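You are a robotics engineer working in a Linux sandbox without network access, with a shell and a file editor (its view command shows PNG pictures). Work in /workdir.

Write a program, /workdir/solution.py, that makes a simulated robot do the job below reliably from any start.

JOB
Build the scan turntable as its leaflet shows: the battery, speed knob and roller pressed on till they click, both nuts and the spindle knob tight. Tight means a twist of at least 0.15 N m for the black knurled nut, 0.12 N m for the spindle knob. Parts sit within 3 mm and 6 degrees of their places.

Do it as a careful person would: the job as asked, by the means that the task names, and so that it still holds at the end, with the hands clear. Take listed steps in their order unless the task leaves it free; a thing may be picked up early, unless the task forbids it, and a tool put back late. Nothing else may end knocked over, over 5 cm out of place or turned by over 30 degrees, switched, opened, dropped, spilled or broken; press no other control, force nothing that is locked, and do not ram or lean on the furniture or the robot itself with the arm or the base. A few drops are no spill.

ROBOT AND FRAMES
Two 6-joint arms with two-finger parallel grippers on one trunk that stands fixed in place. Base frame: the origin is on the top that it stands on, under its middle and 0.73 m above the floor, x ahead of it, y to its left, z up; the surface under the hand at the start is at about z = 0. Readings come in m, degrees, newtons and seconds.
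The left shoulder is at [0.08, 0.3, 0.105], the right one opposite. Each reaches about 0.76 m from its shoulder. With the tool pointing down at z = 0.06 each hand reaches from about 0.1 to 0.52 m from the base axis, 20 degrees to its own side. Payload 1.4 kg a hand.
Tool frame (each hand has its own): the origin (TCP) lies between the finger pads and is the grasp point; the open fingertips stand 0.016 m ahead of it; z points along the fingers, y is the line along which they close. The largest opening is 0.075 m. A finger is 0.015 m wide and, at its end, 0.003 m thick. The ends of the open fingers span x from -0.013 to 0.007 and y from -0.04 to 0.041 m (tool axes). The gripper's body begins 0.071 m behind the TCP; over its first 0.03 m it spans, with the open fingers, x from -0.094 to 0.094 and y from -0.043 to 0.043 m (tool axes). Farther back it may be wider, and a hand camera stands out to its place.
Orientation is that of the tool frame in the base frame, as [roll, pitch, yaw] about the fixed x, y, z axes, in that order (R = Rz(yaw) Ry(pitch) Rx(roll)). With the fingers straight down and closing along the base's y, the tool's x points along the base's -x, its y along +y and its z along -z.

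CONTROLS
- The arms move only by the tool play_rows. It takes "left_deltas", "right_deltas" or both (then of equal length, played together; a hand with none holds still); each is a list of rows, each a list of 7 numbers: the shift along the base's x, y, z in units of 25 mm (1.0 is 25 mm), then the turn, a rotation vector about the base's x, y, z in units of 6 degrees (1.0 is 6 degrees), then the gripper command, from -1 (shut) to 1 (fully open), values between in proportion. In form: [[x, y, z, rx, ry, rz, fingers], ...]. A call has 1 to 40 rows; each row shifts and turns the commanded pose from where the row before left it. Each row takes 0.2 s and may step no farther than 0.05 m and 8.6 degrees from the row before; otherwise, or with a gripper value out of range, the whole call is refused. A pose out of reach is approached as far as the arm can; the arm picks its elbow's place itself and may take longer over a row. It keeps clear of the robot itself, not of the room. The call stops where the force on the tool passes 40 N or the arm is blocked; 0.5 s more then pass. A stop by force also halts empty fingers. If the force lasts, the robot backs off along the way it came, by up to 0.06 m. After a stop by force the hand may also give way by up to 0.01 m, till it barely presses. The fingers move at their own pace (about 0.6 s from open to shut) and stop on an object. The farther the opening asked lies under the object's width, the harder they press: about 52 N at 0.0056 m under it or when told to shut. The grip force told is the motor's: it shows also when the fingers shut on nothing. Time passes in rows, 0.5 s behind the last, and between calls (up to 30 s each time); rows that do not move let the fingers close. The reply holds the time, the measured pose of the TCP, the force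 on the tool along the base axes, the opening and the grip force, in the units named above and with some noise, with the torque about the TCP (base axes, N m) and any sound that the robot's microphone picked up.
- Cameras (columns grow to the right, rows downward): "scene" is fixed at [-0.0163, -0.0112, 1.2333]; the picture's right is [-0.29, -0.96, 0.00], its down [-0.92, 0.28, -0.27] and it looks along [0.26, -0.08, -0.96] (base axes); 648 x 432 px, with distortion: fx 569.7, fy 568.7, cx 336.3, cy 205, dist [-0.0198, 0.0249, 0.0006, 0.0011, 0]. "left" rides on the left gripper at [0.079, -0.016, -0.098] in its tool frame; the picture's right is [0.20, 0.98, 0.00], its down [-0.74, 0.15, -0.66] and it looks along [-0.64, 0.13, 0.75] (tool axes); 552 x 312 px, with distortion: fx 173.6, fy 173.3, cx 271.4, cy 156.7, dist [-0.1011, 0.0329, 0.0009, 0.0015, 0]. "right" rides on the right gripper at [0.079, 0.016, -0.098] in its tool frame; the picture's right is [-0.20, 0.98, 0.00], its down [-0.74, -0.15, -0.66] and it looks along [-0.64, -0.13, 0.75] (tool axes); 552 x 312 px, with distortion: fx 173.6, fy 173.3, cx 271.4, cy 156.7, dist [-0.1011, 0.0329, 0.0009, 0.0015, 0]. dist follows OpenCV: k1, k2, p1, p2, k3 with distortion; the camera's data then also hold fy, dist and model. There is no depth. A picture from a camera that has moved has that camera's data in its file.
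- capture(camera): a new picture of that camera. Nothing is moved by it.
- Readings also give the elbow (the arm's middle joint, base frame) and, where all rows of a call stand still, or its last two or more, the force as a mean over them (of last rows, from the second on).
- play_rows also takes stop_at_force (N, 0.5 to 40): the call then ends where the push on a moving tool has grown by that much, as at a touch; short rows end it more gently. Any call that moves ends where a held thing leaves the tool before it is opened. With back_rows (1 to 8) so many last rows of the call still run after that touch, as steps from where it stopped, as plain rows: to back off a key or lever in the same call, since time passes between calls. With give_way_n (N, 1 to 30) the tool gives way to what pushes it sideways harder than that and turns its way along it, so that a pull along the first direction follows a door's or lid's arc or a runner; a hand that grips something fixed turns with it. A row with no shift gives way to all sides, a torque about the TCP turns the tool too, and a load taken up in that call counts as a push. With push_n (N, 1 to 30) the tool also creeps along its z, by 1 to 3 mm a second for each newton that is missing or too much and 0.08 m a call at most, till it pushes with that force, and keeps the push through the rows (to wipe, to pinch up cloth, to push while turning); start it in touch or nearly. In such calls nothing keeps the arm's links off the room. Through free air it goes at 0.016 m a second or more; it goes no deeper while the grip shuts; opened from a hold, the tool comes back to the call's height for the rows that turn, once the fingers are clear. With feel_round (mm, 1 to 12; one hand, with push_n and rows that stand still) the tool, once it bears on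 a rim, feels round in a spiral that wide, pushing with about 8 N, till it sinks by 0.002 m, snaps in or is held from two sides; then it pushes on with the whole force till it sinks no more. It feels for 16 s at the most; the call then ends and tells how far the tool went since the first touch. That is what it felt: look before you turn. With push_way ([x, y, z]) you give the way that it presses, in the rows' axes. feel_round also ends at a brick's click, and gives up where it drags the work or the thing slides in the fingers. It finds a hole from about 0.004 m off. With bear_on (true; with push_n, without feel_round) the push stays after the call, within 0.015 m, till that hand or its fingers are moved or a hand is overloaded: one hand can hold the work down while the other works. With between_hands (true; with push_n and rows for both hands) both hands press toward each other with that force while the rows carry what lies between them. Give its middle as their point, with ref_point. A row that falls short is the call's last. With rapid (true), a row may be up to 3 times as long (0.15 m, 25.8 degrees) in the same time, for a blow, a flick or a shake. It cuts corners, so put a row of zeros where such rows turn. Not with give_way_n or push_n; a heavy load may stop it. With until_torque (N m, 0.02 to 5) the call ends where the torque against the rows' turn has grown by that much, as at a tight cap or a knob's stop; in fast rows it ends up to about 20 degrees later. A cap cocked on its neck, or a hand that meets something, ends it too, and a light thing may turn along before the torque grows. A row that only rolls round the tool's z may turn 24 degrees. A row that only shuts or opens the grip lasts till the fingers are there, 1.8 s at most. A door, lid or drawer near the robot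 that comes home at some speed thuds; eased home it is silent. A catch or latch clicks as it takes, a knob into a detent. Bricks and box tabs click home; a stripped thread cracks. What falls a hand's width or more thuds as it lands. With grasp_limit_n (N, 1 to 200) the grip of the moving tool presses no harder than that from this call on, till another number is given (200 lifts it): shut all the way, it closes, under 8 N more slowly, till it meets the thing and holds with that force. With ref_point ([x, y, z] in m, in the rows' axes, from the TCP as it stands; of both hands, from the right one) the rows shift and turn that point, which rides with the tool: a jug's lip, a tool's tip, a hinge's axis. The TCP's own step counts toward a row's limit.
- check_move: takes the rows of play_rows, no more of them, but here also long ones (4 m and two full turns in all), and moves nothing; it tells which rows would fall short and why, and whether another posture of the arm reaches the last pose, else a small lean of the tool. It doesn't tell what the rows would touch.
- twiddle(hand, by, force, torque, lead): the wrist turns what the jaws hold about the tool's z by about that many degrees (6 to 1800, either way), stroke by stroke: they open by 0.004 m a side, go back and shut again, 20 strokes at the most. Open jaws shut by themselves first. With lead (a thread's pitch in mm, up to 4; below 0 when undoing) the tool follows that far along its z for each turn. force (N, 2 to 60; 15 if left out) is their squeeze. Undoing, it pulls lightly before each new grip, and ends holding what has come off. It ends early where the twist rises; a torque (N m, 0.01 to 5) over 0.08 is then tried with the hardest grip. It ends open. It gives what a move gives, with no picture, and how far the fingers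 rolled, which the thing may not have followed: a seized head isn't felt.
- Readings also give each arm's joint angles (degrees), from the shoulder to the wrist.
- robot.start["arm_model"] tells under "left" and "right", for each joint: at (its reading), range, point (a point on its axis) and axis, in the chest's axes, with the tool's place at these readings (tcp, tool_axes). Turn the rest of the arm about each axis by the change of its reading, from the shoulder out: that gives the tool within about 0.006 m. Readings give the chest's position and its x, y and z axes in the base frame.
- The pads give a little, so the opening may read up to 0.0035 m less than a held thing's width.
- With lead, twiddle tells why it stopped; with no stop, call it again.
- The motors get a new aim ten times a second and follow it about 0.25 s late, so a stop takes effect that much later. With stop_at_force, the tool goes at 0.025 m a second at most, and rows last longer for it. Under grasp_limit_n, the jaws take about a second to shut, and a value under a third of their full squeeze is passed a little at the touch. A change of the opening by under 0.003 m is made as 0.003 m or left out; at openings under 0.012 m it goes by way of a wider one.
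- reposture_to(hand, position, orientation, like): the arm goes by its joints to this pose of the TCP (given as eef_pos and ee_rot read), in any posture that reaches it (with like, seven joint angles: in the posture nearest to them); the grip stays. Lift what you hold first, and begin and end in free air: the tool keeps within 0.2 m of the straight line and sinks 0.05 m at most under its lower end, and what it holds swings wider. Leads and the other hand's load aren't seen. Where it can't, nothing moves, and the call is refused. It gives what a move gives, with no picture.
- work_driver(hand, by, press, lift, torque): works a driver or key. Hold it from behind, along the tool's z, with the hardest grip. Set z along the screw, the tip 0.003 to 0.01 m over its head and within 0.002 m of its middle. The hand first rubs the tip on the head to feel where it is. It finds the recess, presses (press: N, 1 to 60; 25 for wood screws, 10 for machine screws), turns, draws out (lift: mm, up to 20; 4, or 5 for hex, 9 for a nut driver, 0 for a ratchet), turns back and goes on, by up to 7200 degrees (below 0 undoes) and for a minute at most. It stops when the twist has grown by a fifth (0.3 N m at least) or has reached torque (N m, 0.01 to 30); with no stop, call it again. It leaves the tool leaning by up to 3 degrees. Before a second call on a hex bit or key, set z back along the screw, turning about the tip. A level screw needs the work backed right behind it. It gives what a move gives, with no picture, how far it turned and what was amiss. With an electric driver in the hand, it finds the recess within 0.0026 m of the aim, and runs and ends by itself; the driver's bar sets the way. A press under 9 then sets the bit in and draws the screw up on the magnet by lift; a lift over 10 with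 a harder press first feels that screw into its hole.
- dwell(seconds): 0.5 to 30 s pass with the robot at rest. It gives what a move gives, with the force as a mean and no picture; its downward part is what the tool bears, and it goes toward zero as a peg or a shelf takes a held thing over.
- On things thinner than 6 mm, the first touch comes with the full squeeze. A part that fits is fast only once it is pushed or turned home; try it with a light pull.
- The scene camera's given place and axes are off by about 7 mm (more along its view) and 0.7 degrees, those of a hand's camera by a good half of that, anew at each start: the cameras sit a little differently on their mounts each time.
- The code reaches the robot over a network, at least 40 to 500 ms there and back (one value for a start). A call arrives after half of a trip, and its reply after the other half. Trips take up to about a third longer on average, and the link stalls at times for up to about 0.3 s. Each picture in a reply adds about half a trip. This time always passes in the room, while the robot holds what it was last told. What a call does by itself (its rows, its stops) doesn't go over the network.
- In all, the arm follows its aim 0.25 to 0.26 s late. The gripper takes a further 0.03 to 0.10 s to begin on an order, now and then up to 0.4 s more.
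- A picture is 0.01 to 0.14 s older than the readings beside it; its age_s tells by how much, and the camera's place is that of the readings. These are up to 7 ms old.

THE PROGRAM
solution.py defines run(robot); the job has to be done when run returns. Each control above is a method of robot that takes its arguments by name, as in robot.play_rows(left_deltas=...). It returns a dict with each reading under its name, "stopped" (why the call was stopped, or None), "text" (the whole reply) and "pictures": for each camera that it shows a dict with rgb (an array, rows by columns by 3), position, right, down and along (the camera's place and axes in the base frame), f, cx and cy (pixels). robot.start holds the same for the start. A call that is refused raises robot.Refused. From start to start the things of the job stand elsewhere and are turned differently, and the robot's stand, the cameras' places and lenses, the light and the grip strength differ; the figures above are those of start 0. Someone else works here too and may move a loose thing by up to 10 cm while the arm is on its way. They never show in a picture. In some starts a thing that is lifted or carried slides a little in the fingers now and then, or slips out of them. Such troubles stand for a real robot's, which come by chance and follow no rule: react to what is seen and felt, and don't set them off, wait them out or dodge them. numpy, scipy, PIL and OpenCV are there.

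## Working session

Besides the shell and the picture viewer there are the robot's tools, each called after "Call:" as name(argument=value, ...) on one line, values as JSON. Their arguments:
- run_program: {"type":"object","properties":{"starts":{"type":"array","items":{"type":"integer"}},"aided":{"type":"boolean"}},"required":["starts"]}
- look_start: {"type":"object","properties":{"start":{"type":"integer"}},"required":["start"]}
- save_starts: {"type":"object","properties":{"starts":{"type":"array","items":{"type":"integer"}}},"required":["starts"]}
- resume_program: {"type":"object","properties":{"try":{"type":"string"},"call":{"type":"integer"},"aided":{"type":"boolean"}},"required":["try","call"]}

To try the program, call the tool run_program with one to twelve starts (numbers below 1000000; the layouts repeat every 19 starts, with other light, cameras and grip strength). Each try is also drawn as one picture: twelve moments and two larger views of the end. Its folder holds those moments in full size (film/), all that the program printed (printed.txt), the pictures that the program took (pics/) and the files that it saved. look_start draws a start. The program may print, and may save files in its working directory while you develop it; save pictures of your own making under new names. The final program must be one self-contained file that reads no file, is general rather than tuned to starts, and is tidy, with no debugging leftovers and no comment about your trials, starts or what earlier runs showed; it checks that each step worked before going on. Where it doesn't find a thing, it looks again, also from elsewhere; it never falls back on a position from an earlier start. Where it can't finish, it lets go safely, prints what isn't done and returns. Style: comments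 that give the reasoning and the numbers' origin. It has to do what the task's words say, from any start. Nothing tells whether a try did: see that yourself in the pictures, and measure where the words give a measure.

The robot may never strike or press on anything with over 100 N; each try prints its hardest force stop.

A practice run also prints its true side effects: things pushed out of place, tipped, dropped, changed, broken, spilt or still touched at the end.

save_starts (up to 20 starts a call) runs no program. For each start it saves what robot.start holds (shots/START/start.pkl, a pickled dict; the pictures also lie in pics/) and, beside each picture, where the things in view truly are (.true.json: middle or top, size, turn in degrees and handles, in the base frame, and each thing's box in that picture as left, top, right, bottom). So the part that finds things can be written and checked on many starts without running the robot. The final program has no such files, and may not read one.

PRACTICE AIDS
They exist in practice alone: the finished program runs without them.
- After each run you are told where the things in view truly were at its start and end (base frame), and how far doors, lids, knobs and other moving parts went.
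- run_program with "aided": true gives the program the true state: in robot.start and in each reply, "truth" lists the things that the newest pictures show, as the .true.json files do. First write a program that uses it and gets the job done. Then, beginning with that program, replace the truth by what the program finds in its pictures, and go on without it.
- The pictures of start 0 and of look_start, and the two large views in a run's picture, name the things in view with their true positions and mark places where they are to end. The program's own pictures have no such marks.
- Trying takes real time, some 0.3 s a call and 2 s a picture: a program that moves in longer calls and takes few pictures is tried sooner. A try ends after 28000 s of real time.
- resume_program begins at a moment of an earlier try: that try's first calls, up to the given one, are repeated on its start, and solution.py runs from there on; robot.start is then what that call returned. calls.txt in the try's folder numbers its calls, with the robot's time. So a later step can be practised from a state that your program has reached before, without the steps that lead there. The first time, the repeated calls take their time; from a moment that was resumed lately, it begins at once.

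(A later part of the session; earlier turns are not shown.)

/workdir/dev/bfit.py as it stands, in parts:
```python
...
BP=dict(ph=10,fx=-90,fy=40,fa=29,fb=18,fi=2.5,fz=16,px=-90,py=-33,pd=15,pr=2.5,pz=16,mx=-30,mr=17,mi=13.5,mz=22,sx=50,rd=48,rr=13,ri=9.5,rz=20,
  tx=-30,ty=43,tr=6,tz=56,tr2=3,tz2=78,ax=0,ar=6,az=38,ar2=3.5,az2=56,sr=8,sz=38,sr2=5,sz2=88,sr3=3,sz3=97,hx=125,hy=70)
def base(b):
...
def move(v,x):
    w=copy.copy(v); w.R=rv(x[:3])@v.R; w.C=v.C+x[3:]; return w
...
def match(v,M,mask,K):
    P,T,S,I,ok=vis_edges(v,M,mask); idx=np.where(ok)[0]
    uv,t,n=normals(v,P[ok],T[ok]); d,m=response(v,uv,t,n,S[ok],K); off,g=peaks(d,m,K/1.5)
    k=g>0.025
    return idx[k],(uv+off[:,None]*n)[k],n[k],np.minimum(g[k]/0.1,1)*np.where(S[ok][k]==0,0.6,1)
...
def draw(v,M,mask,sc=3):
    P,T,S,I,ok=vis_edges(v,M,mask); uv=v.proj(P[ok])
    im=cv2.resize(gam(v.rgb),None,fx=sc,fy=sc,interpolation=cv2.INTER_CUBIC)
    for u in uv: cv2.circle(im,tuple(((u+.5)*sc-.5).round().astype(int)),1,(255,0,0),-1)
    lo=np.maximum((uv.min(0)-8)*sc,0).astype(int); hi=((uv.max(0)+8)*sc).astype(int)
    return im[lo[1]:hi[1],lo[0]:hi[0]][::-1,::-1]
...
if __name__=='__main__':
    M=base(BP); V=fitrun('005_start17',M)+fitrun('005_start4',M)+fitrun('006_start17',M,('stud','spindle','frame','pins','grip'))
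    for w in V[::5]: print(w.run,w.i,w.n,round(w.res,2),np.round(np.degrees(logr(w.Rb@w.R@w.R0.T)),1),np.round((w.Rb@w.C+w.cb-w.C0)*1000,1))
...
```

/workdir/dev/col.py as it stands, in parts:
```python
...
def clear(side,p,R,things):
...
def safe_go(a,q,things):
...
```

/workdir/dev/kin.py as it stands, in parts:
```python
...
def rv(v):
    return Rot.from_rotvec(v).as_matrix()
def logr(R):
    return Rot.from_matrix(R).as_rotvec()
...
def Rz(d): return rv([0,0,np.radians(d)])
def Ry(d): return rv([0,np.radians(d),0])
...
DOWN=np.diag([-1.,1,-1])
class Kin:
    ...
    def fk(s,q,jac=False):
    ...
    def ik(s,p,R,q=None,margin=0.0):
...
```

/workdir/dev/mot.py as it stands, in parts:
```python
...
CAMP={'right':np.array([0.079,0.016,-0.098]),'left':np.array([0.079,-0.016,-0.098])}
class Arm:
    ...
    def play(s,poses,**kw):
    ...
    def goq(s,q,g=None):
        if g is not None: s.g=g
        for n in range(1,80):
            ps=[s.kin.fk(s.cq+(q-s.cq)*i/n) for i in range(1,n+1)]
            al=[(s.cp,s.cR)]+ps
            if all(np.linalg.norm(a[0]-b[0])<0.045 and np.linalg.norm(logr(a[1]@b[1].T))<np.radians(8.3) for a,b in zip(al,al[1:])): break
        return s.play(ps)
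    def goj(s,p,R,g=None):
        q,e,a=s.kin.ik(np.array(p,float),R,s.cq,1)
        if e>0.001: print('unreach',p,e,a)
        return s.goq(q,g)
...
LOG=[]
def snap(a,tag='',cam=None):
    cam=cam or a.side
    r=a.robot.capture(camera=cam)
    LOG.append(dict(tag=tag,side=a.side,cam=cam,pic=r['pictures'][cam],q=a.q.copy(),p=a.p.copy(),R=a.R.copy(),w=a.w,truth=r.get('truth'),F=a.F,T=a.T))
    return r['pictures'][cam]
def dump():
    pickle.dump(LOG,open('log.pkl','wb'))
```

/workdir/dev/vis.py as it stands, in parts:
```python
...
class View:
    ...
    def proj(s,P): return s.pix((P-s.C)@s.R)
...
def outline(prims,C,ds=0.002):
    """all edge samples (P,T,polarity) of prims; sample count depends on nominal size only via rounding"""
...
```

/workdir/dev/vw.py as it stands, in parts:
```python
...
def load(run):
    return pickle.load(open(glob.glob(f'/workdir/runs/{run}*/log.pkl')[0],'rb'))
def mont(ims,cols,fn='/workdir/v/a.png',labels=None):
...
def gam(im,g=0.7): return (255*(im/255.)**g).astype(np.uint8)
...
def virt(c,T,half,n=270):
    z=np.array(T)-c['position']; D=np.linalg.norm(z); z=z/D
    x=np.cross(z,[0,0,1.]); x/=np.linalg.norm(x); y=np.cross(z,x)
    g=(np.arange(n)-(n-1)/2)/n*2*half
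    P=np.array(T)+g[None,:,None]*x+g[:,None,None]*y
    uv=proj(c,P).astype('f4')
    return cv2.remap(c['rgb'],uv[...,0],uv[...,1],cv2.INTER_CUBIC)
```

View /workdir/v/a.png

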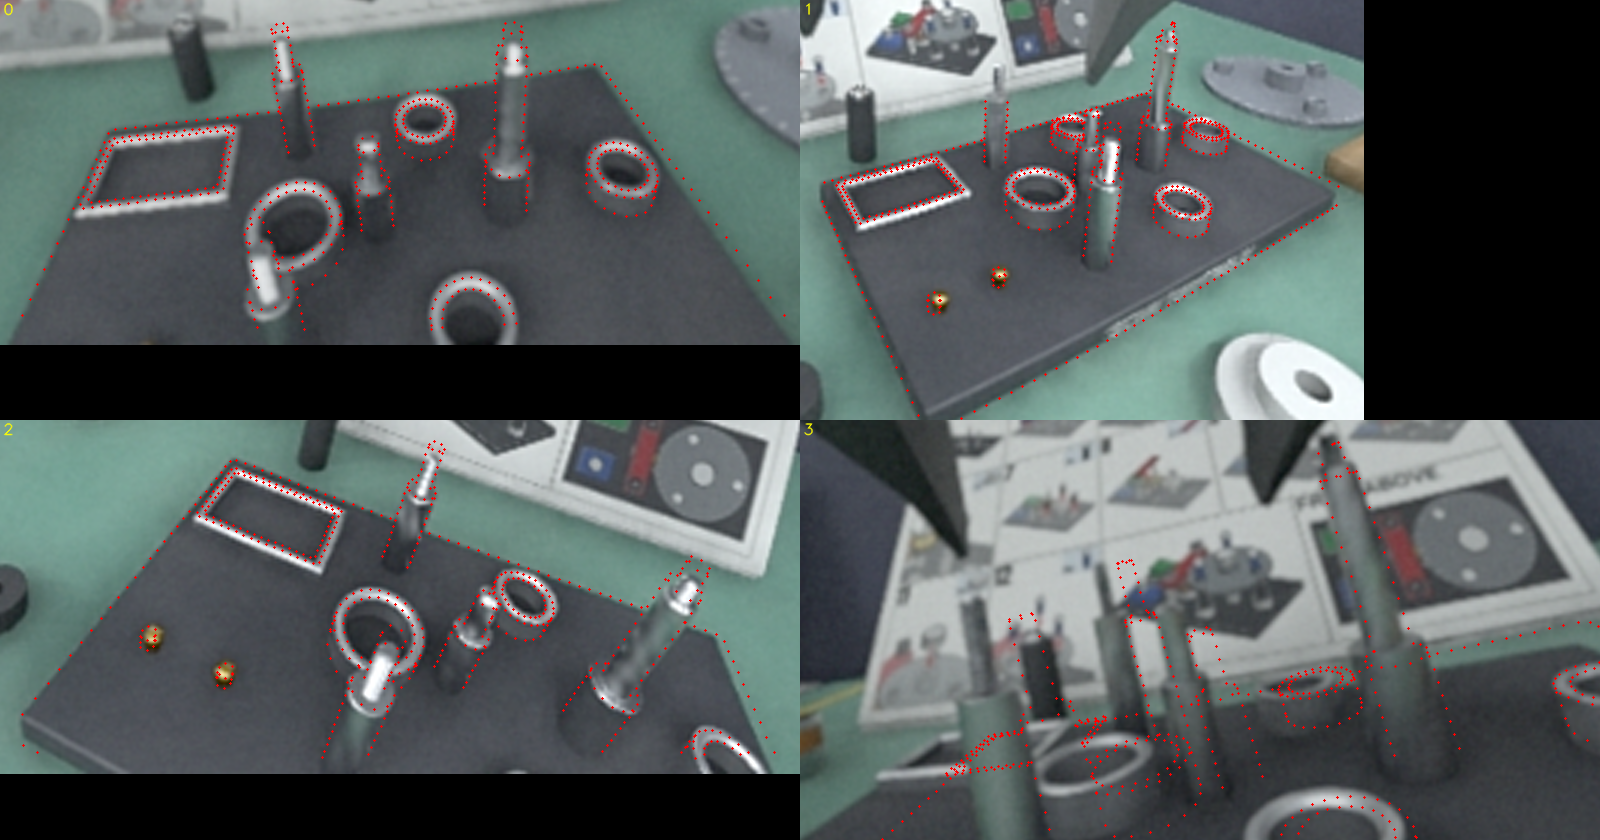

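```bash
cd /workdir/dev && cat > bba.py <<'EOF'
from bfit import *
V=[w for w in pickle.load(open('V.pkl','rb')) if w.n>330]
b=dict(BP); b.update(ph=12,fb=19,fa=30,fi=3,fy=40,sz3=97,sz2=87,tz2=76,mz=24,rz=22,pz=18,fz=17); b.update(hx=125,hy=70)
keys=[k for k in b if k not in('sz3',)]
def bundle(V,b,K,model,keys,prior=0.05):
    H=np.eye(len(keys))*prior**2; g=np.zeros(len(keys)); M=model(b)
    Ms=[model({**b,k:b[k]+0.01}) for k in keys]; keep=[]
    for v in V:
        idx,q,n,w=match(v,M,v.mask,K); P=outline(M,v.C)[0][idx]
        f=lambda v,P:((v.proj(P)-q)*n).sum(1)
        r=f(v,P); w=w/np.sqrt(1+(r/(K/4))**2)
        Jc=np.array([(f(move(v,np.eye(6)[i]*1e-5),P)-r)/1e-5 for i in range(6)]).T*w[:,None]
        Jm=np.array([(f(v,outline(m,v.C)[0][idx])-r)/0.01 for m in Ms]).T*w[:,None]
        A=np.linalg.pinv(Jc); Jr=Jm-Jc@(A@Jm); rr=r*w-Jc@(A@(r*w))
        H+=Jr.T@Jr; g+=Jr.T@rr; keep.append((A,Jm,r*w,np.median(np.abs(r))))
    for k in('hx','hy'):
        i=keys.index(k); H[i,i]+=1e4; g[i]+=1e4*(b[k]-BP[k])
    d=-np.linalg.solve(H,g)
    V=[move(v,-A@(r+Jm@d)) for v,(A,Jm,r,_) in zip(V,keep)]
    print(K,np.mean([k[3] for k in keep]))
    return V,{**b,**{k:b[k]+x for k,x in zip(keys,d)}}
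for K in (4,4,4,3,3,3,3,2,2,2,2): V,b=bundle(V,b,K,base,keys)
print({k:round(float(x),1) for k,x in b.items()})
pickle.dump((V,b),open('V2.pkl','wb')); M=base(b)
mont([draw(w,M,w.mask)[:420,:800] for w in [x for x in V if x.run=='005_start17' and x.i in(4,32,43,40)]],2)
EOF
time python3 bba.py
```

```text
4 0.7426958220851335
4 0.40229297810513936
4 0.3771572273479936
3 0.35759836137818557
3 0.3486049910378112
3 0.34403184117136726
3 0.3419773806374093
2 0.3202153401446102
2 0.31377553477174797
2 0.30933761108718955
2 0.30804423528463487
{'ph': 9.1, 'fx': -88.2, 'fy': 37.7, 'fa': 31.0, 'fb': 20.1, 'fi': 5.3, 'fz': 14.9, 'px': -88.9, 'py': -34.3, 'pd': 14.1, 'pr': 2.3, 'pz': 15.7, 'mx': -29.3, 'mr': 17.7, 'mi': 12.5, 'mz': 21.2, 'sx': 51.9, 'rd': 48.1, 'rr': 13.6, 'ri': 8.5, 'rz': 21.2, 'tx': -29.6, 'ty': 43.0, 'tr': 5.8, 'tz': 54.2, 'tr2': 2.7, 'tz2': 72.8, 'ax': 1.2, 'ar': 6.5, 'az': 38.7, 'ar2': 3.6, 'az2': 56.8, 'sr': 9.1, 'sz': 39.1, 'sr2': 4.8, 'sz2': 83.3, 'sr3': 2.4, 'sz3': 97.0, 'hx': 125.0, 'hy': 70.0}
real	1m8.179s
user	2m14.562s
sys	0m0.555s
```

View /workdir/v/a.png

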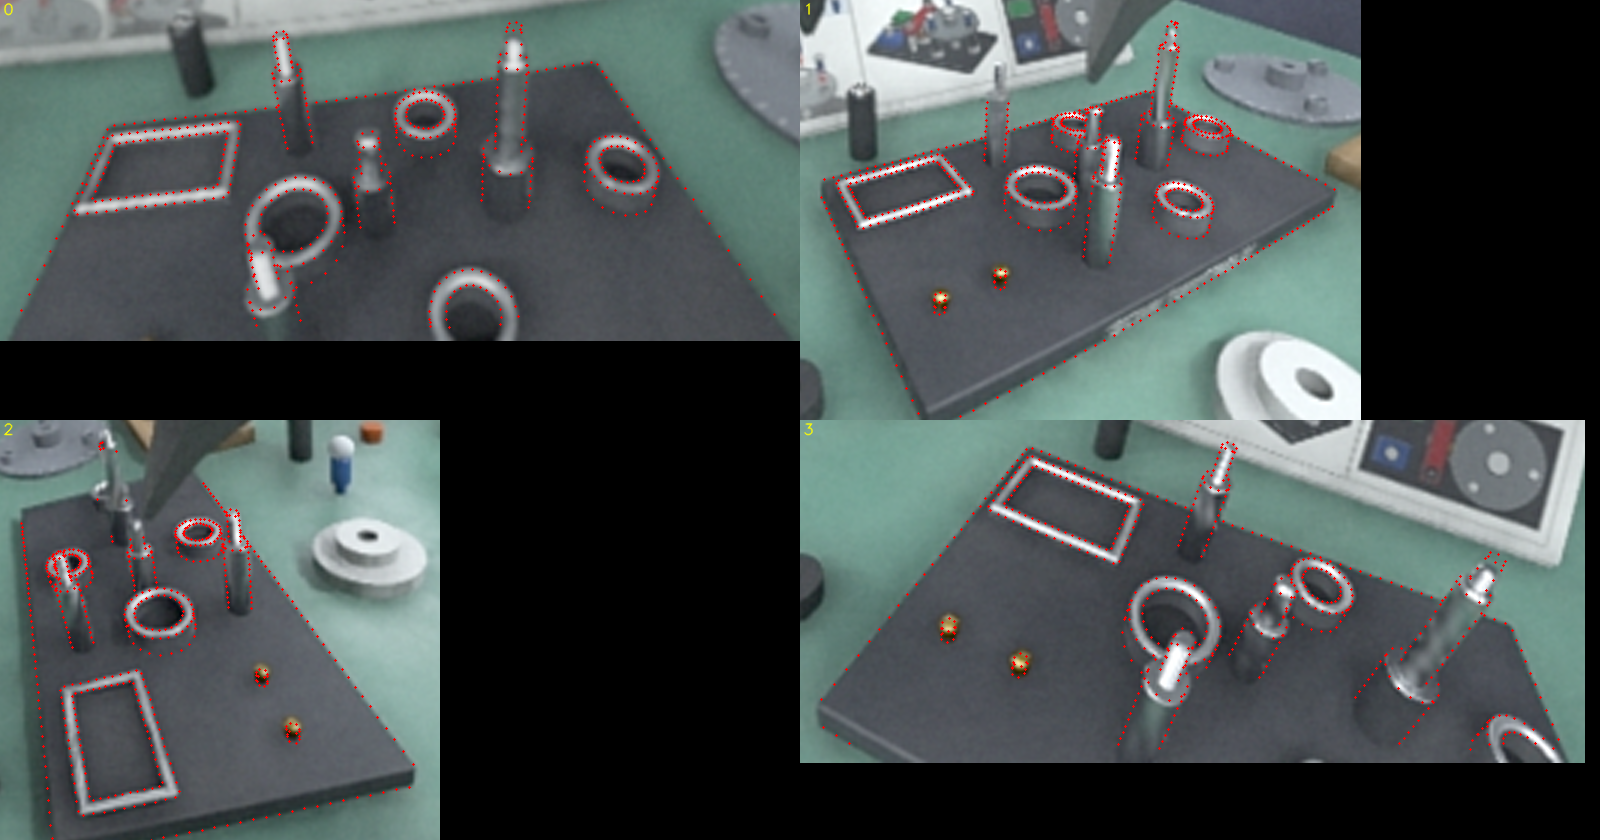

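```bash
cd /workdir/dev && cat > fke.py <<'EOF'
import os; os.environ['OMP_NUM_THREADS']='1'
from bfit import *
np.set_printoptions(precision=2,suppress=True,linewidth=200)
V,b=pickle.load(open('V2.pkl','rb'))
def gtorque(k,q):
    p,R,J,pt=k.fk(q,True); ax=J[3:].T
    ms=[(1,(pt[1]+pt[2])/2,1.2),(2,(pt[2]+pt[3])/2,1.0),(3,pt[4],0.45),(4,pt[5],0.35),(5,p+R@[0.005,0,-0.09],0.7)]
    return np.array([sum(np.cross(c-pt[j],[0,0,-9.81*m])@ax[j] for i,c,m in ms if i>=j) for j in range(6)])
if __name__=='__main__':
  for run,st in(('005_start17',17),('005_start4',4)):
    s=pickle.load(open(f'../shots/{st}/start.pkl','rb'))
    for side in('right','left'):
        k=Kin(s['arm_model'][side],np.array(s['chest position']))
        W=[v for v in V if v.run==run and v.l['side']==side]
        Q=np.array([k.ik(v.l['p'],v.l['R'],v.l['q'])[0] for v in W])
        print('ik vs read q',np.degrees(np.abs(Q-[v.l['q'] for v in W]).max(0)))
        G=np.array([gtorque(k,q) for q in Q])
        v=W[0]; mR=v.l['R'].T@v.R0; mp=v.l['R'].T@(v.C0-v.l['p'])
        def res(x,mode):
            out=[]
            for v,q,g in zip(W,Q,G):
                dq=x[:6]+(x[18:24]*g if mode>0 else 0)+(x[24:30]*np.tanh(g/0.05) if mode>1 else 0)
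                p,R=k.fk(q+dq); Rc=R@rv(x[6:9])@mR; C=p+R@(mp+x[9:12])
                Rb=rv(x[12:15])@v.Rb; Rt=Rb@v.R; Ct=Rb@v.C+v.cb+x[15:18]
                # error of the base's middle as seen, and of the orientation
                T=np.array([0,0,0.02]); seen=v.R.T@(T-v.C)
                out.append(np.r_[(Rc@seen+C-(Rb@T+v.cb+x[15:18]))*1000,np.degrees(logr(Rt@Rc.T))*2])
            return np.r_[np.ravel(out),x[6:9]*100,x[9:12]*200,x[12:14]*5000,x[17]*5000,x[14]*100,x[15:17]*1000,x[:6]*10,x[18:30]*10]
        for mode in(0,1,2):
            r=least_squares(res,np.zeros(30),args=(mode,),loss='soft_l1'); e=r.fun[:6*len(W)].reshape(-1,6)/[1,1,1,2,2,2]
            print(run,side,len(W),'mode',mode,'mad',np.median(np.abs(e),0)*1.48,'off',np.degrees(r.x[:6]),'mount',np.degrees(r.x[6:9]),r.x[9:12]*1000,'base',r.x[15:17]*1000, '\n     comp',np.degrees(r.x[18:24]),'play',np.degrees(r.x[24:]))
EOF
time python3 fke.py
```

```text
ik vs read q [0.14 0.13 0.14 0.13 0.18 0.14]
005_start17 right 30 mode 0 mad [1.08 0.81 0.48 0.41 0.52 0.22] off [-1.16  0.28  1.57  3.97 -0.65  3.12] mount [ 0.19 -0.82 -0.02] [-4.26  1.31  1.73] base [-17.94  -0.2 ] 
     comp [0. 0. 0. 0. 0. 0.] play [0. 0. 0. 0. 0. 0.]
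005_start17 right 30 mode 1 mad [0.97 0.67 0.55 0.44 0.51 0.21] off [-1.15  0.16  2.42  3.8  -0.65  3.12] mount [ 0.19 -0.78 -0.02] [-4.18  1.32  1.94] base [-18.16  -0.2 ] 
     comp [-0.    0.01 -0.16  0.36  0.14 -0.02] play [0. 0. 0. 0. 0. 0.]
005_start17 right 30 mode 2 mad [0.93 0.58 0.49 0.45 0.5  0.21] off [-1.15  0.09  1.14  3.59 -0.66  3.12] mount [ 0.18 -0.81 -0.02] [-4.1   1.23  1.73] base [-18.32  -0.2 ] 
     comp [-0.    0.   -0.12  0.15  0.06  0.8 ] play [ 0.    0.09  1.14  0.3   0.01 -0.1 ]
ik vs read q [0.1  0.14 0.4  0.21 0.11 0.08]
005_start17 left 14 mode 0 mad [0.75 1.64 0.93 0.24 0.32 0.21] off [ 0.3  -0.02  1.8  -1.69  0.52 -1.65] mount [-0.57 -0.45  0.04] [ 5.21 -1.21 -3.68] base [ 0.22 -0.06] 
     comp [0. 0. 0. 0. 0. 0.] play [0. 0. 0. 0. 0. 0.]
005_start17 left 14 mode 1 mad [0.57 1.51 0.82 0.22 0.32 0.19] off [ 0.35 -0.36  0.47 -1.28  0.58 -1.68] mount [-0.51 -0.24  0.02] [ 5.75 -0.83 -1.7 ] base [0.17 0.01] 
     comp [-0.    0.02  0.19 -0.16  0.97  0.88] play [0. 0. 0. 0. 0. 0.]
005_start17 left 14 mode 2 mad [0.5  1.54 0.81 0.25 0.33 0.24] off [ 0.35 -0.17  0.25 -0.64  0.59 -1.68] mount [-0.51 -0.24  0.03] [ 5.72 -0.84 -1.83] base [0.17 0.01] 
     comp [ 0.    0.02  0.19 -0.18  1.01  3.52] play [ 0.   -0.17  0.25 -0.64 -0.02 -0.32]
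ik vs read q [0.08 0.11 0.16 0.11 0.1  0.08]
005_start4 right 30 mode 0 mad [0.68 0.96 0.8  0.27 0.35 0.21] off [-1.15  0.37  0.66 -3.61 -2.83 -0.56] mount [ 0.04 -0.64  0.08] [ 0.68 -3.61 -4.31] base [13.54  0.98] 
     comp [0. 0. 0. 0. 0. 0.] play [0. 0. 0. 0. 0. 0.]
005_start4 right 30 mode 1 mad [0.53 0.71 0.62 0.21 0.35 0.21] off [-0.91 -0.5   1.94 -3.97 -2.83 -0.54] mount [ 0.06 -0.59  0.08] [ 0.51 -3.68 -5.89] base [10.4   0.78] 
     comp [ 0.    0.06 -0.07  0.02  0.1   1.18] play [0. 0. 0. 0. 0. 0.]
005_start4 right 30 mode 2 mad [0.51 0.74 0.62 0.2  0.35 0.21] off [-0.9  -0.26  1.   -3.98 -2.83 -0.53] mount [ 0.06 -0.59  0.08] [ 0.5  -3.68 -5.91] base [10.35  0.78] 
     comp [-0.    0.06 -0.08  0.03  0.15  1.47] play [-0.   -0.26  1.   -0.   -0.01 -0.03]
ik vs read q [0.08 0.09 0.12 0.06 0.07 0.1 ]
005_start4 left 14 mode 0 mad [1.32 1.67 1.57 0.18 0.4  0.29] off [-0.78  0.11  1.67  2.47  0.25  0.18] mount [ 0.39 -0.   -0.09] [-0.84  4.05  2.55] base [-10.95   1.42] 
     comp [0. 0. 0. 0. 0. 0.] play [0. 0. 0. 0. 0. 0.]
005_start4 left 14 mode 1 mad [1.19 1.41 1.31 0.22 0.32 0.29] off [-1.07  1.68 -2.12  3.12  0.32  0.11] mount [ 0.46 -0.06 -0.09] [0.22 4.06 4.9 ] base [-6.53  1.17] 
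     comp [-0.   -0.09  0.38  0.31  0.06  1.44] play [0. 0. 0. 0. 0. 0.]
005_start4 left 14 mode 2 mad [0.82 1.1  1.14 0.27 0.29 0.27] off [-1.26  1.04 -1.43  1.56  0.26 -0.03] mount [ 0.49  0.05 -0.09] [0.36 3.78 4.48] base [-4.96  1.11] 
     comp [ 0.   -0.1   0.46  0.22 -0.81 -1.81] play [ 0.    1.04 -1.43  1.56  0.26  0.42]
real	0m22.813s
user	0m22.669s
sys	0m0.128s
```

```bash
cd /workdir/dev
cat > e5.py <<'EOF'
def run(robot):
    t0=time.time()
    rng=np.random.default_rng(1)
    A={s:Arm(robot,s) for s in ['right','left']}
    home=lambda s:(np.array([0.2,(-1 if s=='right' else 1)*0.45,0.2]),Rz((-1 if s=='right' else 1)*45)@Ry(-20)@DOWN)
    for s in A:
        A[s].goj([0.33,(-1 if s=='right' else 1)*0.3,0.2],Ry(-20)@DOWN); A[s].goj(*home(s))
    snap(A['left'],cam='scene'); things=LOG[-1]['truth']
    r,l=A['right'],A['left']
    for s in A:
        a=A[s]; a.goj([0.47,-0.15 if s=='right' else -0.02,0.17],Rz(0 if s=='right' else -20)@Ry(-42)@DOWN)
        for g in (1,0.5,0,-0.5,-1,1):
            a.g=g; a.play([(a.cp,a.cR)]*4); snap(a,'own')
        a.goj(*home(s))
    r.goj([0.33,-0.12,0.30],Rz(50)@Ry(-62)@DOWN)
    for yaw,g in ((-90,1),(-45,1),(0,1),(0,-1),(45,1),(90,1),(90,-1)):
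        l.goj([0.385,0.03,0.13],Rz(-40)@Ry(-15)@Rz(yaw)@DOWN,g); l.play([(l.cp,l.cR)]*3); snap(r,'grip'); LOG[-1]['other']=(l.p,l.R,l.w,l.q)
    l.g=1
    for s in A: A[s].goj(*home(s))
    # dead bands
    DB=[]
    for p,R in [([0.45,-0.1,0.14],Rz(27)@Ry(-25)@DOWN),([0.25,-0.3,0.12],DOWN)]:
        r.goj(p,R); q0=r.cq.copy()
        for d in [0.2]*7+[-0.2]*14+[0.2]*10+[0,0,0]+[-2,0,2,0,-2,0]:
            q0=q0+np.radians(d); r.play([r.kin.fk(q0)]); DB.append((q0.copy(),r.q.copy(),r.p.copy(),r.R.copy(),r.F,r.T,r.r['time_s']))
    pickle.dump(DB,open('db.pkl','wb'))
    r.goj(*home('right'))
    sp=View_hit(LOG[0]['pic'],(365,269),0.015)
    tg=[(t['name'],np.array(t['centre']),t['size'][0]) for t in things if t['name'] in('black knurled nut','speed knob') or (t['name']=='ball post' and -0.3<t['centre'][1]<-0.2)]
    tg+=[('spindle knob',sp,0.03)]; things=things+[dict(name='x',centre=sp,size=[.04,.04,.03],yaw=0)]
    for side in A:
        a=A[side]
        for nm,c,sz in tg:
            if (c[1]>0.0)!=(side=='left'): continue
            for el in (25,40,65):
                best=None
                for it in range(9000):
                    az=rng.uniform(0,360); e=el+rng.uniform(-7,7); dist=rng.uniform(0.06,0.2)
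                    if best and dist>best[0]: continue
                    cam=c+dist*(Rz(az)@Ry(-e)@np.array([-1,0,0.]))*np.array([1,1,-1])
                    R=Rz(az+rng.uniform(-35,35))@Ry(-rng.uniform(0,75))@DOWN
                    d=R.T@(c-cam); d/=np.linalg.norm(d)
                    if d@np.array([-0.55,0,0.835])<0.95 or d[0]<-0.56: continue
                    p=cam-R@CAMP[side]
                    if clear(side,p,R,things)<0.015: continue
                    q,er,an=a.kin.ik(p,R,None,3)
                    if er>0.0005: continue
                    best=(dist,q)
                if best:
                    safe_go(a,best[1],things); snap(a,nm); LOG[-1]['c']=c
        p,R=a.kin.fk(a.cq); p[2]=max(p[2],0.16); a.goq(a.kin.ik(p,R,a.cq,2)[0])
        a.goj(*home(side))
    dump(); print('wall',time.time()-t0)
def View_hit(c,uv,z):
    d=c['right']*(uv[0]-c['cx'])/c['f']+c['down']*(uv[1]-c['cy'])/c['f']+c['along']
    return c['position']+d*(z-c['position'][2])/d[2]
EOF
cat kin.py mot.py col.py e5.py > ../solution.py
```

```text
(no output)
```

Call:
run_program(starts=[17], aided=true)

```text
start 17: the program ran to its end; ended at 222 s after 170 calls; force stops 0; side effects: none; picture: runs/007_start17/film.png
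truly, at the start (base frame, m): turntable base middle [0.411, -0.149, 0.048], turned -90.0 degrees; speed controller middle [0.308, 0.113, 0.016], turned 73.0 degrees; can motor middle [0.489, 0.072, 0.02], turned 13.0 degrees; idler wheel middle [0.239, 0.048, 0.006], turned 179.0 degrees; drum wheel middle [0.284, -0.14, 0.011], turned -24.0 degrees; ball post middle [0.514, -0.06, 0.026], turned 32.0 degrees; ball post middle [0.228, -0.448, 0.026], turned -156.0 degrees; ball post middle [0.254, -0.265, 0.026], turned -17.0 degrees; motor bridge middle [0.404, 0.17, 0.005], turned -50.0 degrees; scan platter middle [0.445, -0.401, 0.011], turned -93.0 degrees; marker peg middle [0.256, -0.21, 0.022], turned 82.0 degrees; marker peg middle [0.178, -0.167, 0.022], turned -138.0 degrees; battery pack middle [0.537, 0.204, 0.01], turned -38.0 degrees; speed knob middle [0.139, -0.24, 0.008], turned -20.0 degrees; drive roller middle [0.196, -0.265, 0.007], turned -54.0 degrees; black knurled nut middle [0.368, 0.015, 0.008], turned -48.0 degrees
truly, at the end (base frame, m): turntable base middle [0.411, -0.149, 0.048], turned -90.0 degrees; speed controller middle [0.308, 0.113, 0.016], turned 73.0 degrees; can motor middle [0.489, 0.072, 0.02], turned 13.0 degrees; idler wheel middle [0.239, 0.048, 0.006], turned 179.0 degrees; drum wheel middle [0.284, -0.14, 0.011], turned -24.0 degrees; ball post middle [0.514, -0.06, 0.026], turned 32.0 degrees; ball post middle [0.228, -0.448, 0.026], turned -156.0 degrees; ball post middle [0.254, -0.265, 0.026], turned -17.0 degrees; motor bridge middle [0.404, 0.17, 0.005], turned -50.0 degrees; scan platter middle [0.445, -0.401, 0.011], turned -93.0 degrees; marker peg middle [0.256, -0.21, 0.022], turned 82.0 degrees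; marker peg middle [0.182, -0.355, 0.022], turned 99.0 degrees; marker peg middle [0.178, -0.167, 0.022], turned -138.0 degrees; battery pack middle [0.537, 0.204, 0.01], turned -38.0 degrees; speed knob middle [0.139, -0.24, 0.008], turned -20.0 degrees; drive roller middle [0.196, -0.265, 0.007], turned -54.0 degrees
wall 85.40506386756897
```

```bash
cd /workdir/dev; python3 -c "
from vw import *
L=load('007_start17')
print([(i,l['tag'],l['w']) for i,l in enumerate(L)])
mont([gam(l['pic']['rgb'][::-1,::-1],0.55) for l in L if l['tag']=='grip']+[gam(L[i]['pic']['rgb'][::-1,::-1],0.55) for i in (1,3,5,7,11)],3,'/workdir/v/b.png')
S=[(i,l) for i,l in enumerate(L) if 'c' in l]
mont([gam(virt(l['pic'],l['c'],0.036)) for i,l in S[:24]],6,labels=[f'{i} {l[\"tag\"]}' for i,l in S[:24]])
"
```

```text
[(0, '', 0.0751), (1, 'own', 0.0751), (2, 'own', 0.0561), (3, 'own', 0.0381), (4, 'own', 0.019), (5, 'own', 0.0), (6, 'own', 0.0748), (7, 'own', 0.0751), (8, 'own', 0.0561), (9, 'own', 0.0381), (10, 'own', 0.019), (11, 'own', 0.0), (12, 'own', 0.0745), (13, 'grip', 0.0748), (14, 'grip', 0.0748), (15, 'grip', 0.0748), (16, 'grip', 0.0748), (17, 'grip', 0.0748), (18, 'grip', 0.0748), (19, 'grip', 0.0748), (20, 'ball post', 0.0748), (21, 'ball post', 0.0751), (22, 'ball post', 0.0751), (23, 'speed knob', 0.0748), (24, 'speed knob', 0.0748), (25, 'spindle knob', 0.0748), (26, 'spindle knob', 0.0748), (27, 'spindle knob', 0.0748)]
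```

View /workdir/v/b.png

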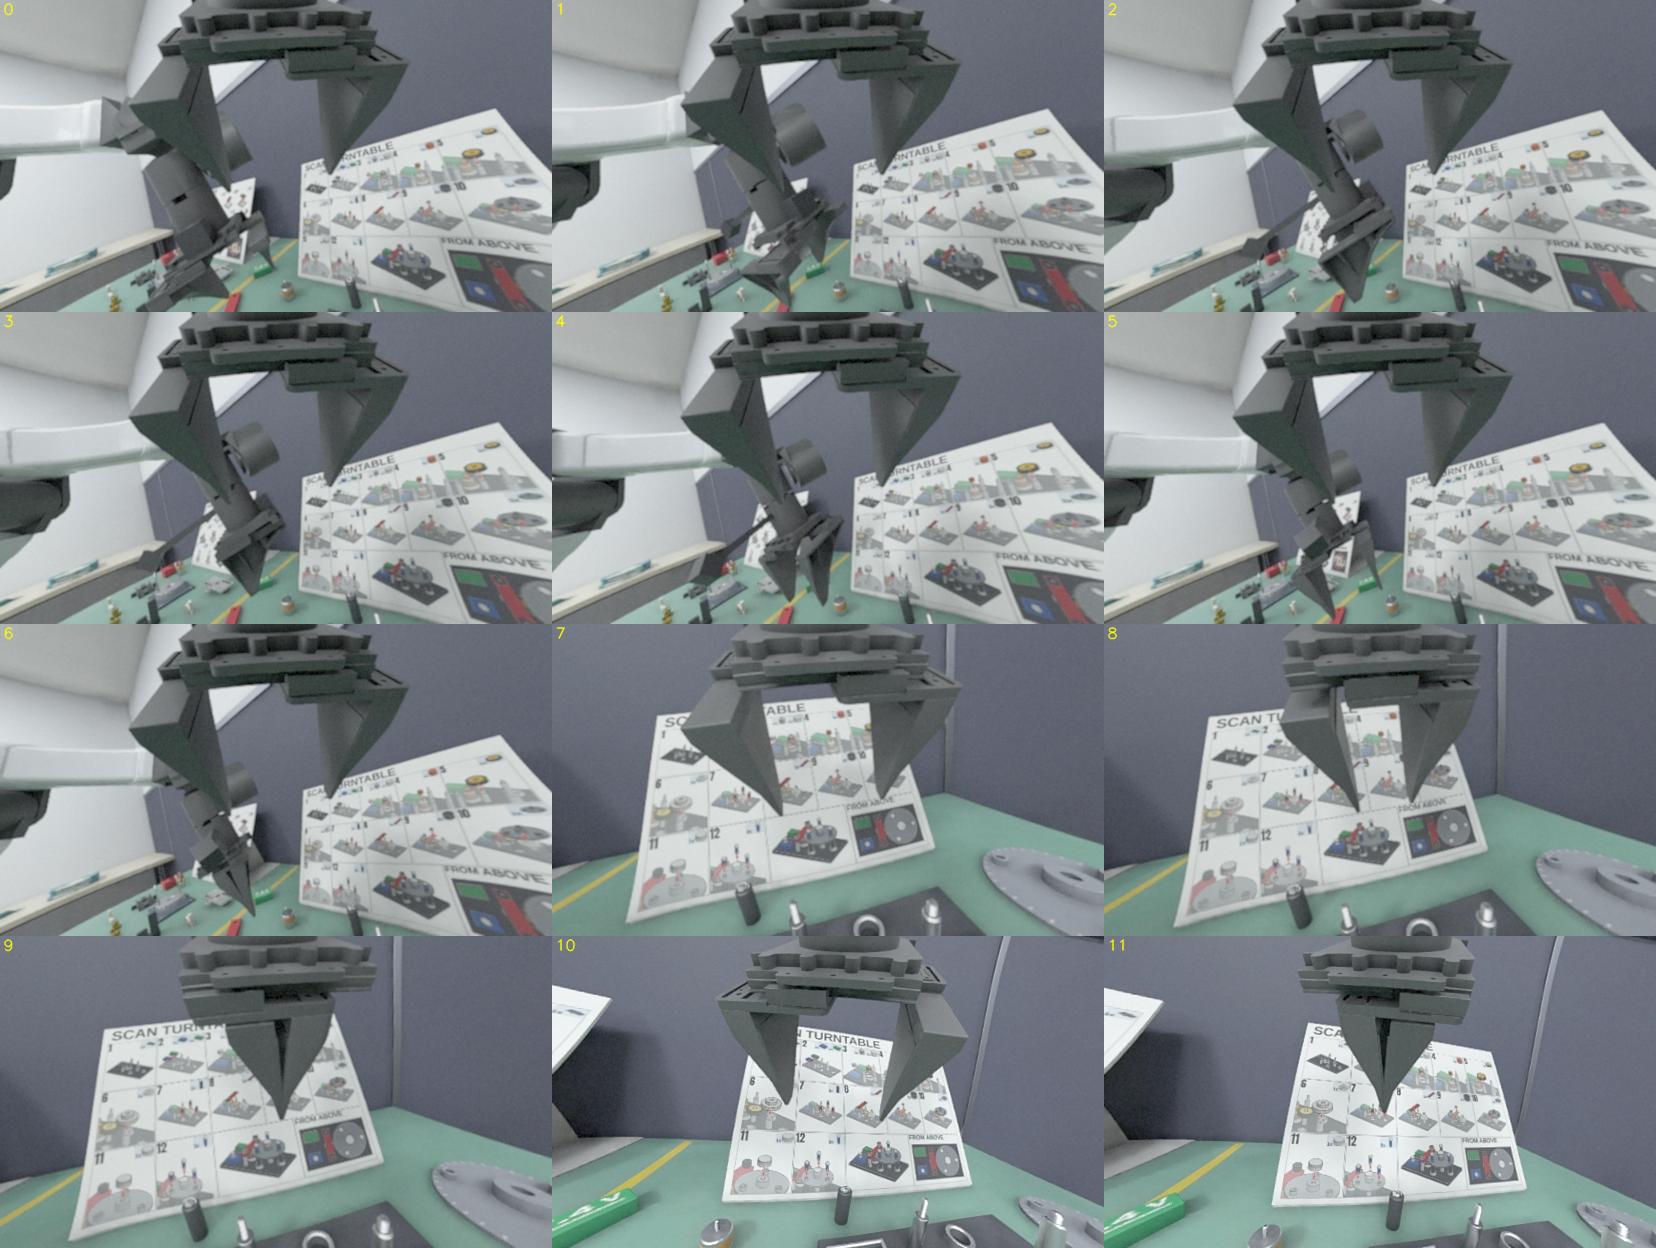

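View /workdir/v/a.png

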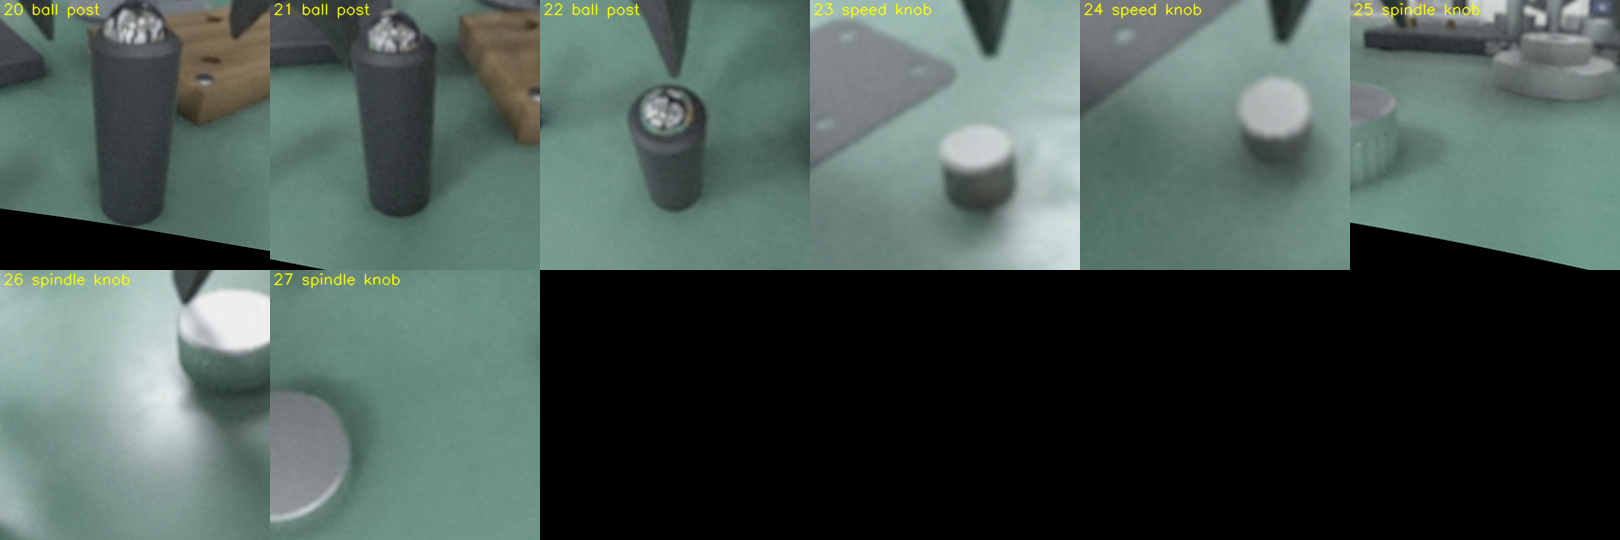

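```bash
cd /workdir/dev; cat >> vw.py <<'EOF'
def zoom(im,x0,y0,x1,y1,sc=4,g=0.5,step=20):
    o=cv2.resize(gam(im,g)[y0:y1,x0:x1],None,fx=sc,fy=sc,interpolation=cv2.INTER_CUBIC)
    for x in range(-(-x0//step)*step,x1,step):
        for y in range(-(-y0//step)*step,y1,step):
            cv2.circle(o,(int((x-x0+.5)*sc),int((y-y0+.5)*sc)),1,(255,0,0),-1)
        cv2.putText(o,str(x),(int((x-x0)*sc)-12,o.shape[0]-4),0,0.4,(255,255,0),1)
    for y in range(-(-y0//step)*step,y1,step): cv2.putText(o,str(y),(0,int((y-y0)*sc)+6),0,0.4,(255,255,0),1)
    return o
EOF
python3 -c "
from vw import *
L=load('007_start17')
mont([zoom(L[i]['pic']['rgb'],140,110,430,280,3) for i in (7,9,11)]+[np.hstack([zoom(L[i]['pic']['rgb'],380,0,436,113,4,step=10) for i in (13,15,16,18)])[:,:870]],2)
import pickle
np.set_printoptions(precision=2,suppress=True,linewidth=200)
DB=pickle.load(open('../runs/007_start17/db.pkl','rb'))
for i,d in enumerate(DB):
    if i%2==0 or i%40>30: print(i,np.degrees(d[0]-DB[i//40*40][0])[0].round(1),np.degrees(d[0]-d[1]),d[4],d[5])
"
```

```text
0 0.0 [ 0.28  0.65 -0.56  0.1   0.38 -0.14] [-4.  -1.3 -1.4] [0.06 0.   0.04]
2 0.4 [ 0.38  0.85 -0.16  0.5   0.58  0.26] [-0.2 -0.1  0.8] [-0.03  0.02  0.01]
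4 0.8 [0.48 0.75 0.14 0.5  0.68 0.36] [ 0.  -0.8  0.5] [0.04 0.   0.02]
6 1.2 [0.38 0.65 0.14 0.3  0.78 0.46] [-0.9 -0.5  0. ] [0.01 0.02 0.01]
8 0.8 [ 0.08  0.05 -0.16 -0.1   0.18  0.06] [-2.3  0.  -1.5] [ 0.04 -0.03  0.  ]
10 0.4 [-0.12 -0.25 -0.46 -0.4  -0.12 -0.34] [-1.5 -0.6 -0.8] [-0.01 -0.05  0.02]
12 0.0 [-0.22 -0.65 -0.56 -0.3  -0.42 -0.34] [-1.3  0.2 -1.1] [-0.05 -0.01 -0.04]
14 -0.4 [-0.32 -0.75 -0.36 -0.5  -0.42 -0.44] [ 0.8  1.3 -1. ] [-0.04  0.02 -0.01]
16 -0.8 [-0.42 -0.95 -0.56 -0.4  -0.72 -0.44] [ 0.7  0.  -1.3] [-0.04  0.03 -0.08]
18 -1.2 [-0.32 -0.95 -0.26 -0.5  -0.52 -0.24] [0.9 0.3 0.3] [-0.02  0.05  0.04]
20 -1.6 [-0.22 -0.85 -0.56 -0.5  -0.42 -0.24] [ 0.   0.  -1.1] [-0.03  0.03 -0.03]
22 -1.2 [ 0.08 -0.35 -0.16  0.2   0.08  0.06] [1.4 1.  1.1] [-0.01 -0.01 -0.01]
24 -0.8 [ 0.28 -0.05 -0.16  0.4   0.38  0.46] [-0.4 -0.7 -1.4] [0.02 0.02 0.03]
26 -0.4 [ 0.48  0.35 -0.06  0.1   0.68  0.56] [-0.2 -0.4  0.9] [ 0.04 -0.02  0.03]
28 0.0 [0.28 0.75 0.14 0.3  0.38 0.26] [2.  1.8 2. ] [-0.01  0.03  0.02]
30 0.4 [ 0.28  0.95 -0.06  0.6   0.58  0.36] [-1.1 -0.3 -0.6] [ 0.06 -0.05 -0.01]
31 0.4 [ 0.28  0.95 -0.06  0.7   0.48  0.26] [0.3 0.1 0.8] [ 0.04  0.   -0.01]
32 0.4 [ 0.28  0.85 -0.06  0.7   0.48  0.26] [ 0.3  0.  -0.9] [ 0.03 -0.01  0.04]
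33 0.4 [ 0.28  0.85 -0.06  0.6   0.48  0.26] [-0.5 -0.2  0.4] [0.02 0.01 0.04]
34 -1.6 [-0.42 -0.75 -0.86 -0.9  -0.82 -0.54] [-0.9 -1.5 -1.2] [ 0.    0.01 -0.02]
35 -1.6 [-0.42 -0.75 -0.86 -0.9  -0.82 -0.54] [ 0.   1.3 -1.3] [-0.01  0.01 -0.02]
36 0.4 [0.48 1.05 0.54 0.5  0.48 0.36] [ 1.  -0.8  1.5] [ 0.01 -0.04  0.03]
37 0.4 [0.48 1.05 0.54 0.5  0.48 0.36] [ 1.3 -0.8  0.5] [ 0.04 -0.04  0.03]
38 -1.6 [-0.02 -0.75 -1.26 -0.4  -0.22 -0.34] [-1.8  0.2 -2.4] [-0.02 -0.01 -0.03]
39 -1.6 [-0.02 -0.65 -1.26 -0.4  -0.32 -0.34] [ 0.9  1.1 -1.3] [-0.01  0.03 -0.03]
40 0.0 [-0.86 -0.15  0.39  0.36  0.5  -0.17] [-0.1  0.  -0.2] [ 0.   -0.01  0.03]
42 0.4 [-0.36  0.35  0.59  0.36  0.6   0.13] [ 1.4 -0.4  1. ] [ 0.03 -0.01  0.01]
44 0.8 [-0.06  0.75  0.39  0.46  0.6   0.23] [ 1.4 -0.1  1.6] [ 0.03 -0.02  0.03]
46 1.2 [0.14 0.55 0.49 0.46 0.6  0.33] [ 0.  -0.5  0.8] [0.02 0.   0.01]
48 0.8 [-0.06  0.15  0.19  0.06  0.2   0.03] [1.8 0.3 0.5] [ 0.01  0.03 -0.01]
50 0.4 [-0.36 -0.35 -0.21 -0.34 -0.1  -0.17] [ 0.2 -0.1 -1.4] [-0.02  0.03  0.  ]
52 0.0 [-0.36 -0.65 -0.41 -0.54 -0.5  -0.47] [-0.9  0.  -1.7] [-0.02  0.   -0.03]
54 -0.4 [-0.06 -0.65 -0.61 -0.64 -0.4  -0.37] [-0.4 -0.1 -1.1] [-0.05  0.03 -0.05]
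56 -0.8 [-0.26 -0.55 -0.41 -0.84 -0.8  -0.47] [-0.8  0.8 -2.4] [-0.02 -0.01 -0.03]
58 -1.2 [-0.26 -0.55 -0.31 -0.94 -0.7  -0.17] [ 0.6  1.5 -0.3] [-0.03  0.02  0.01]
60 -1.6 [-0.26 -0.55 -0.51 -0.74 -0.7  -0.37] [-0.3  0.7 -0.8] [0.01 0.01 0.  ]
62 -1.2 [ 0.04 -0.15 -0.11 -0.34 -0.3   0.03] [-0.3 -0.6 -0.7] [ 0.   -0.03  0.01]
64 -0.8 [ 0.24  0.15  0.19  0.06 -0.    0.33] [ 0.5 -0.9  0.7] [0.02 0.01 0.03]
66 -0.4 [0.44 0.35 0.39 0.36 0.4  0.63] [ 0.5 -0.8  0.8] [ 0.02 -0.02 -0.03]
68 0.0 [0.44 0.65 0.39 0.66 0.5  0.73] [ 0.2 -0.5  1. ] [ 0.02 -0.03  0.03]
70 0.4 [0.24 0.55 0.19 0.66 0.5  0.53] [-0.1 -1.1  1.1] [ 0.03 -0.02 -0.03]
71 0.4 [0.24 0.55 0.19 0.66 0.5  0.53] [-0.1 -0.8  0.8] [0.06 0.   0.05]
72 0.4 [0.24 0.55 0.19 0.66 0.5  0.53] [ 0.4 -0.3  0.1] [ 0.04 -0.04 -0.01]
73 0.4 [0.24 0.55 0.19 0.66 0.5  0.53] [ 1.1 -0.2  0.7] [ 0.04 -0.01  0.02]
74 -1.6 [ 0.04 -0.55 -0.61 -0.54 -0.4   0.23] [-0.8  1.1  0.3] [-0.06  0.01 -0.01]
75 -1.6 [ 0.04 -0.55 -0.51 -0.64 -0.4   0.23] [0.7 1.2 0.4] [-0.03  0.02 -0.02]
76 0.4 [0.54 0.75 0.29 0.66 0.5  0.73] [ 0.6 -0.2  1.3] [ 0.03 -0.01  0.04]
77 0.4 [0.64 0.75 0.29 0.66 0.5  0.73] [-1.3 -0.6  0.2] [ 0.02 -0.03  0.02]
78 -1.6 [-0.06 -0.65 -0.81 -0.44 -0.6  -0.17] [-0.3  0.4 -0.3] [ 0.    0.06 -0.02]
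79 -1.6 [-0.06 -0.65 -0.81 -0.44 -0.6  -0.17] [ 0.2  0.2 -1. ] [-0.01  0.02 -0.01]
```

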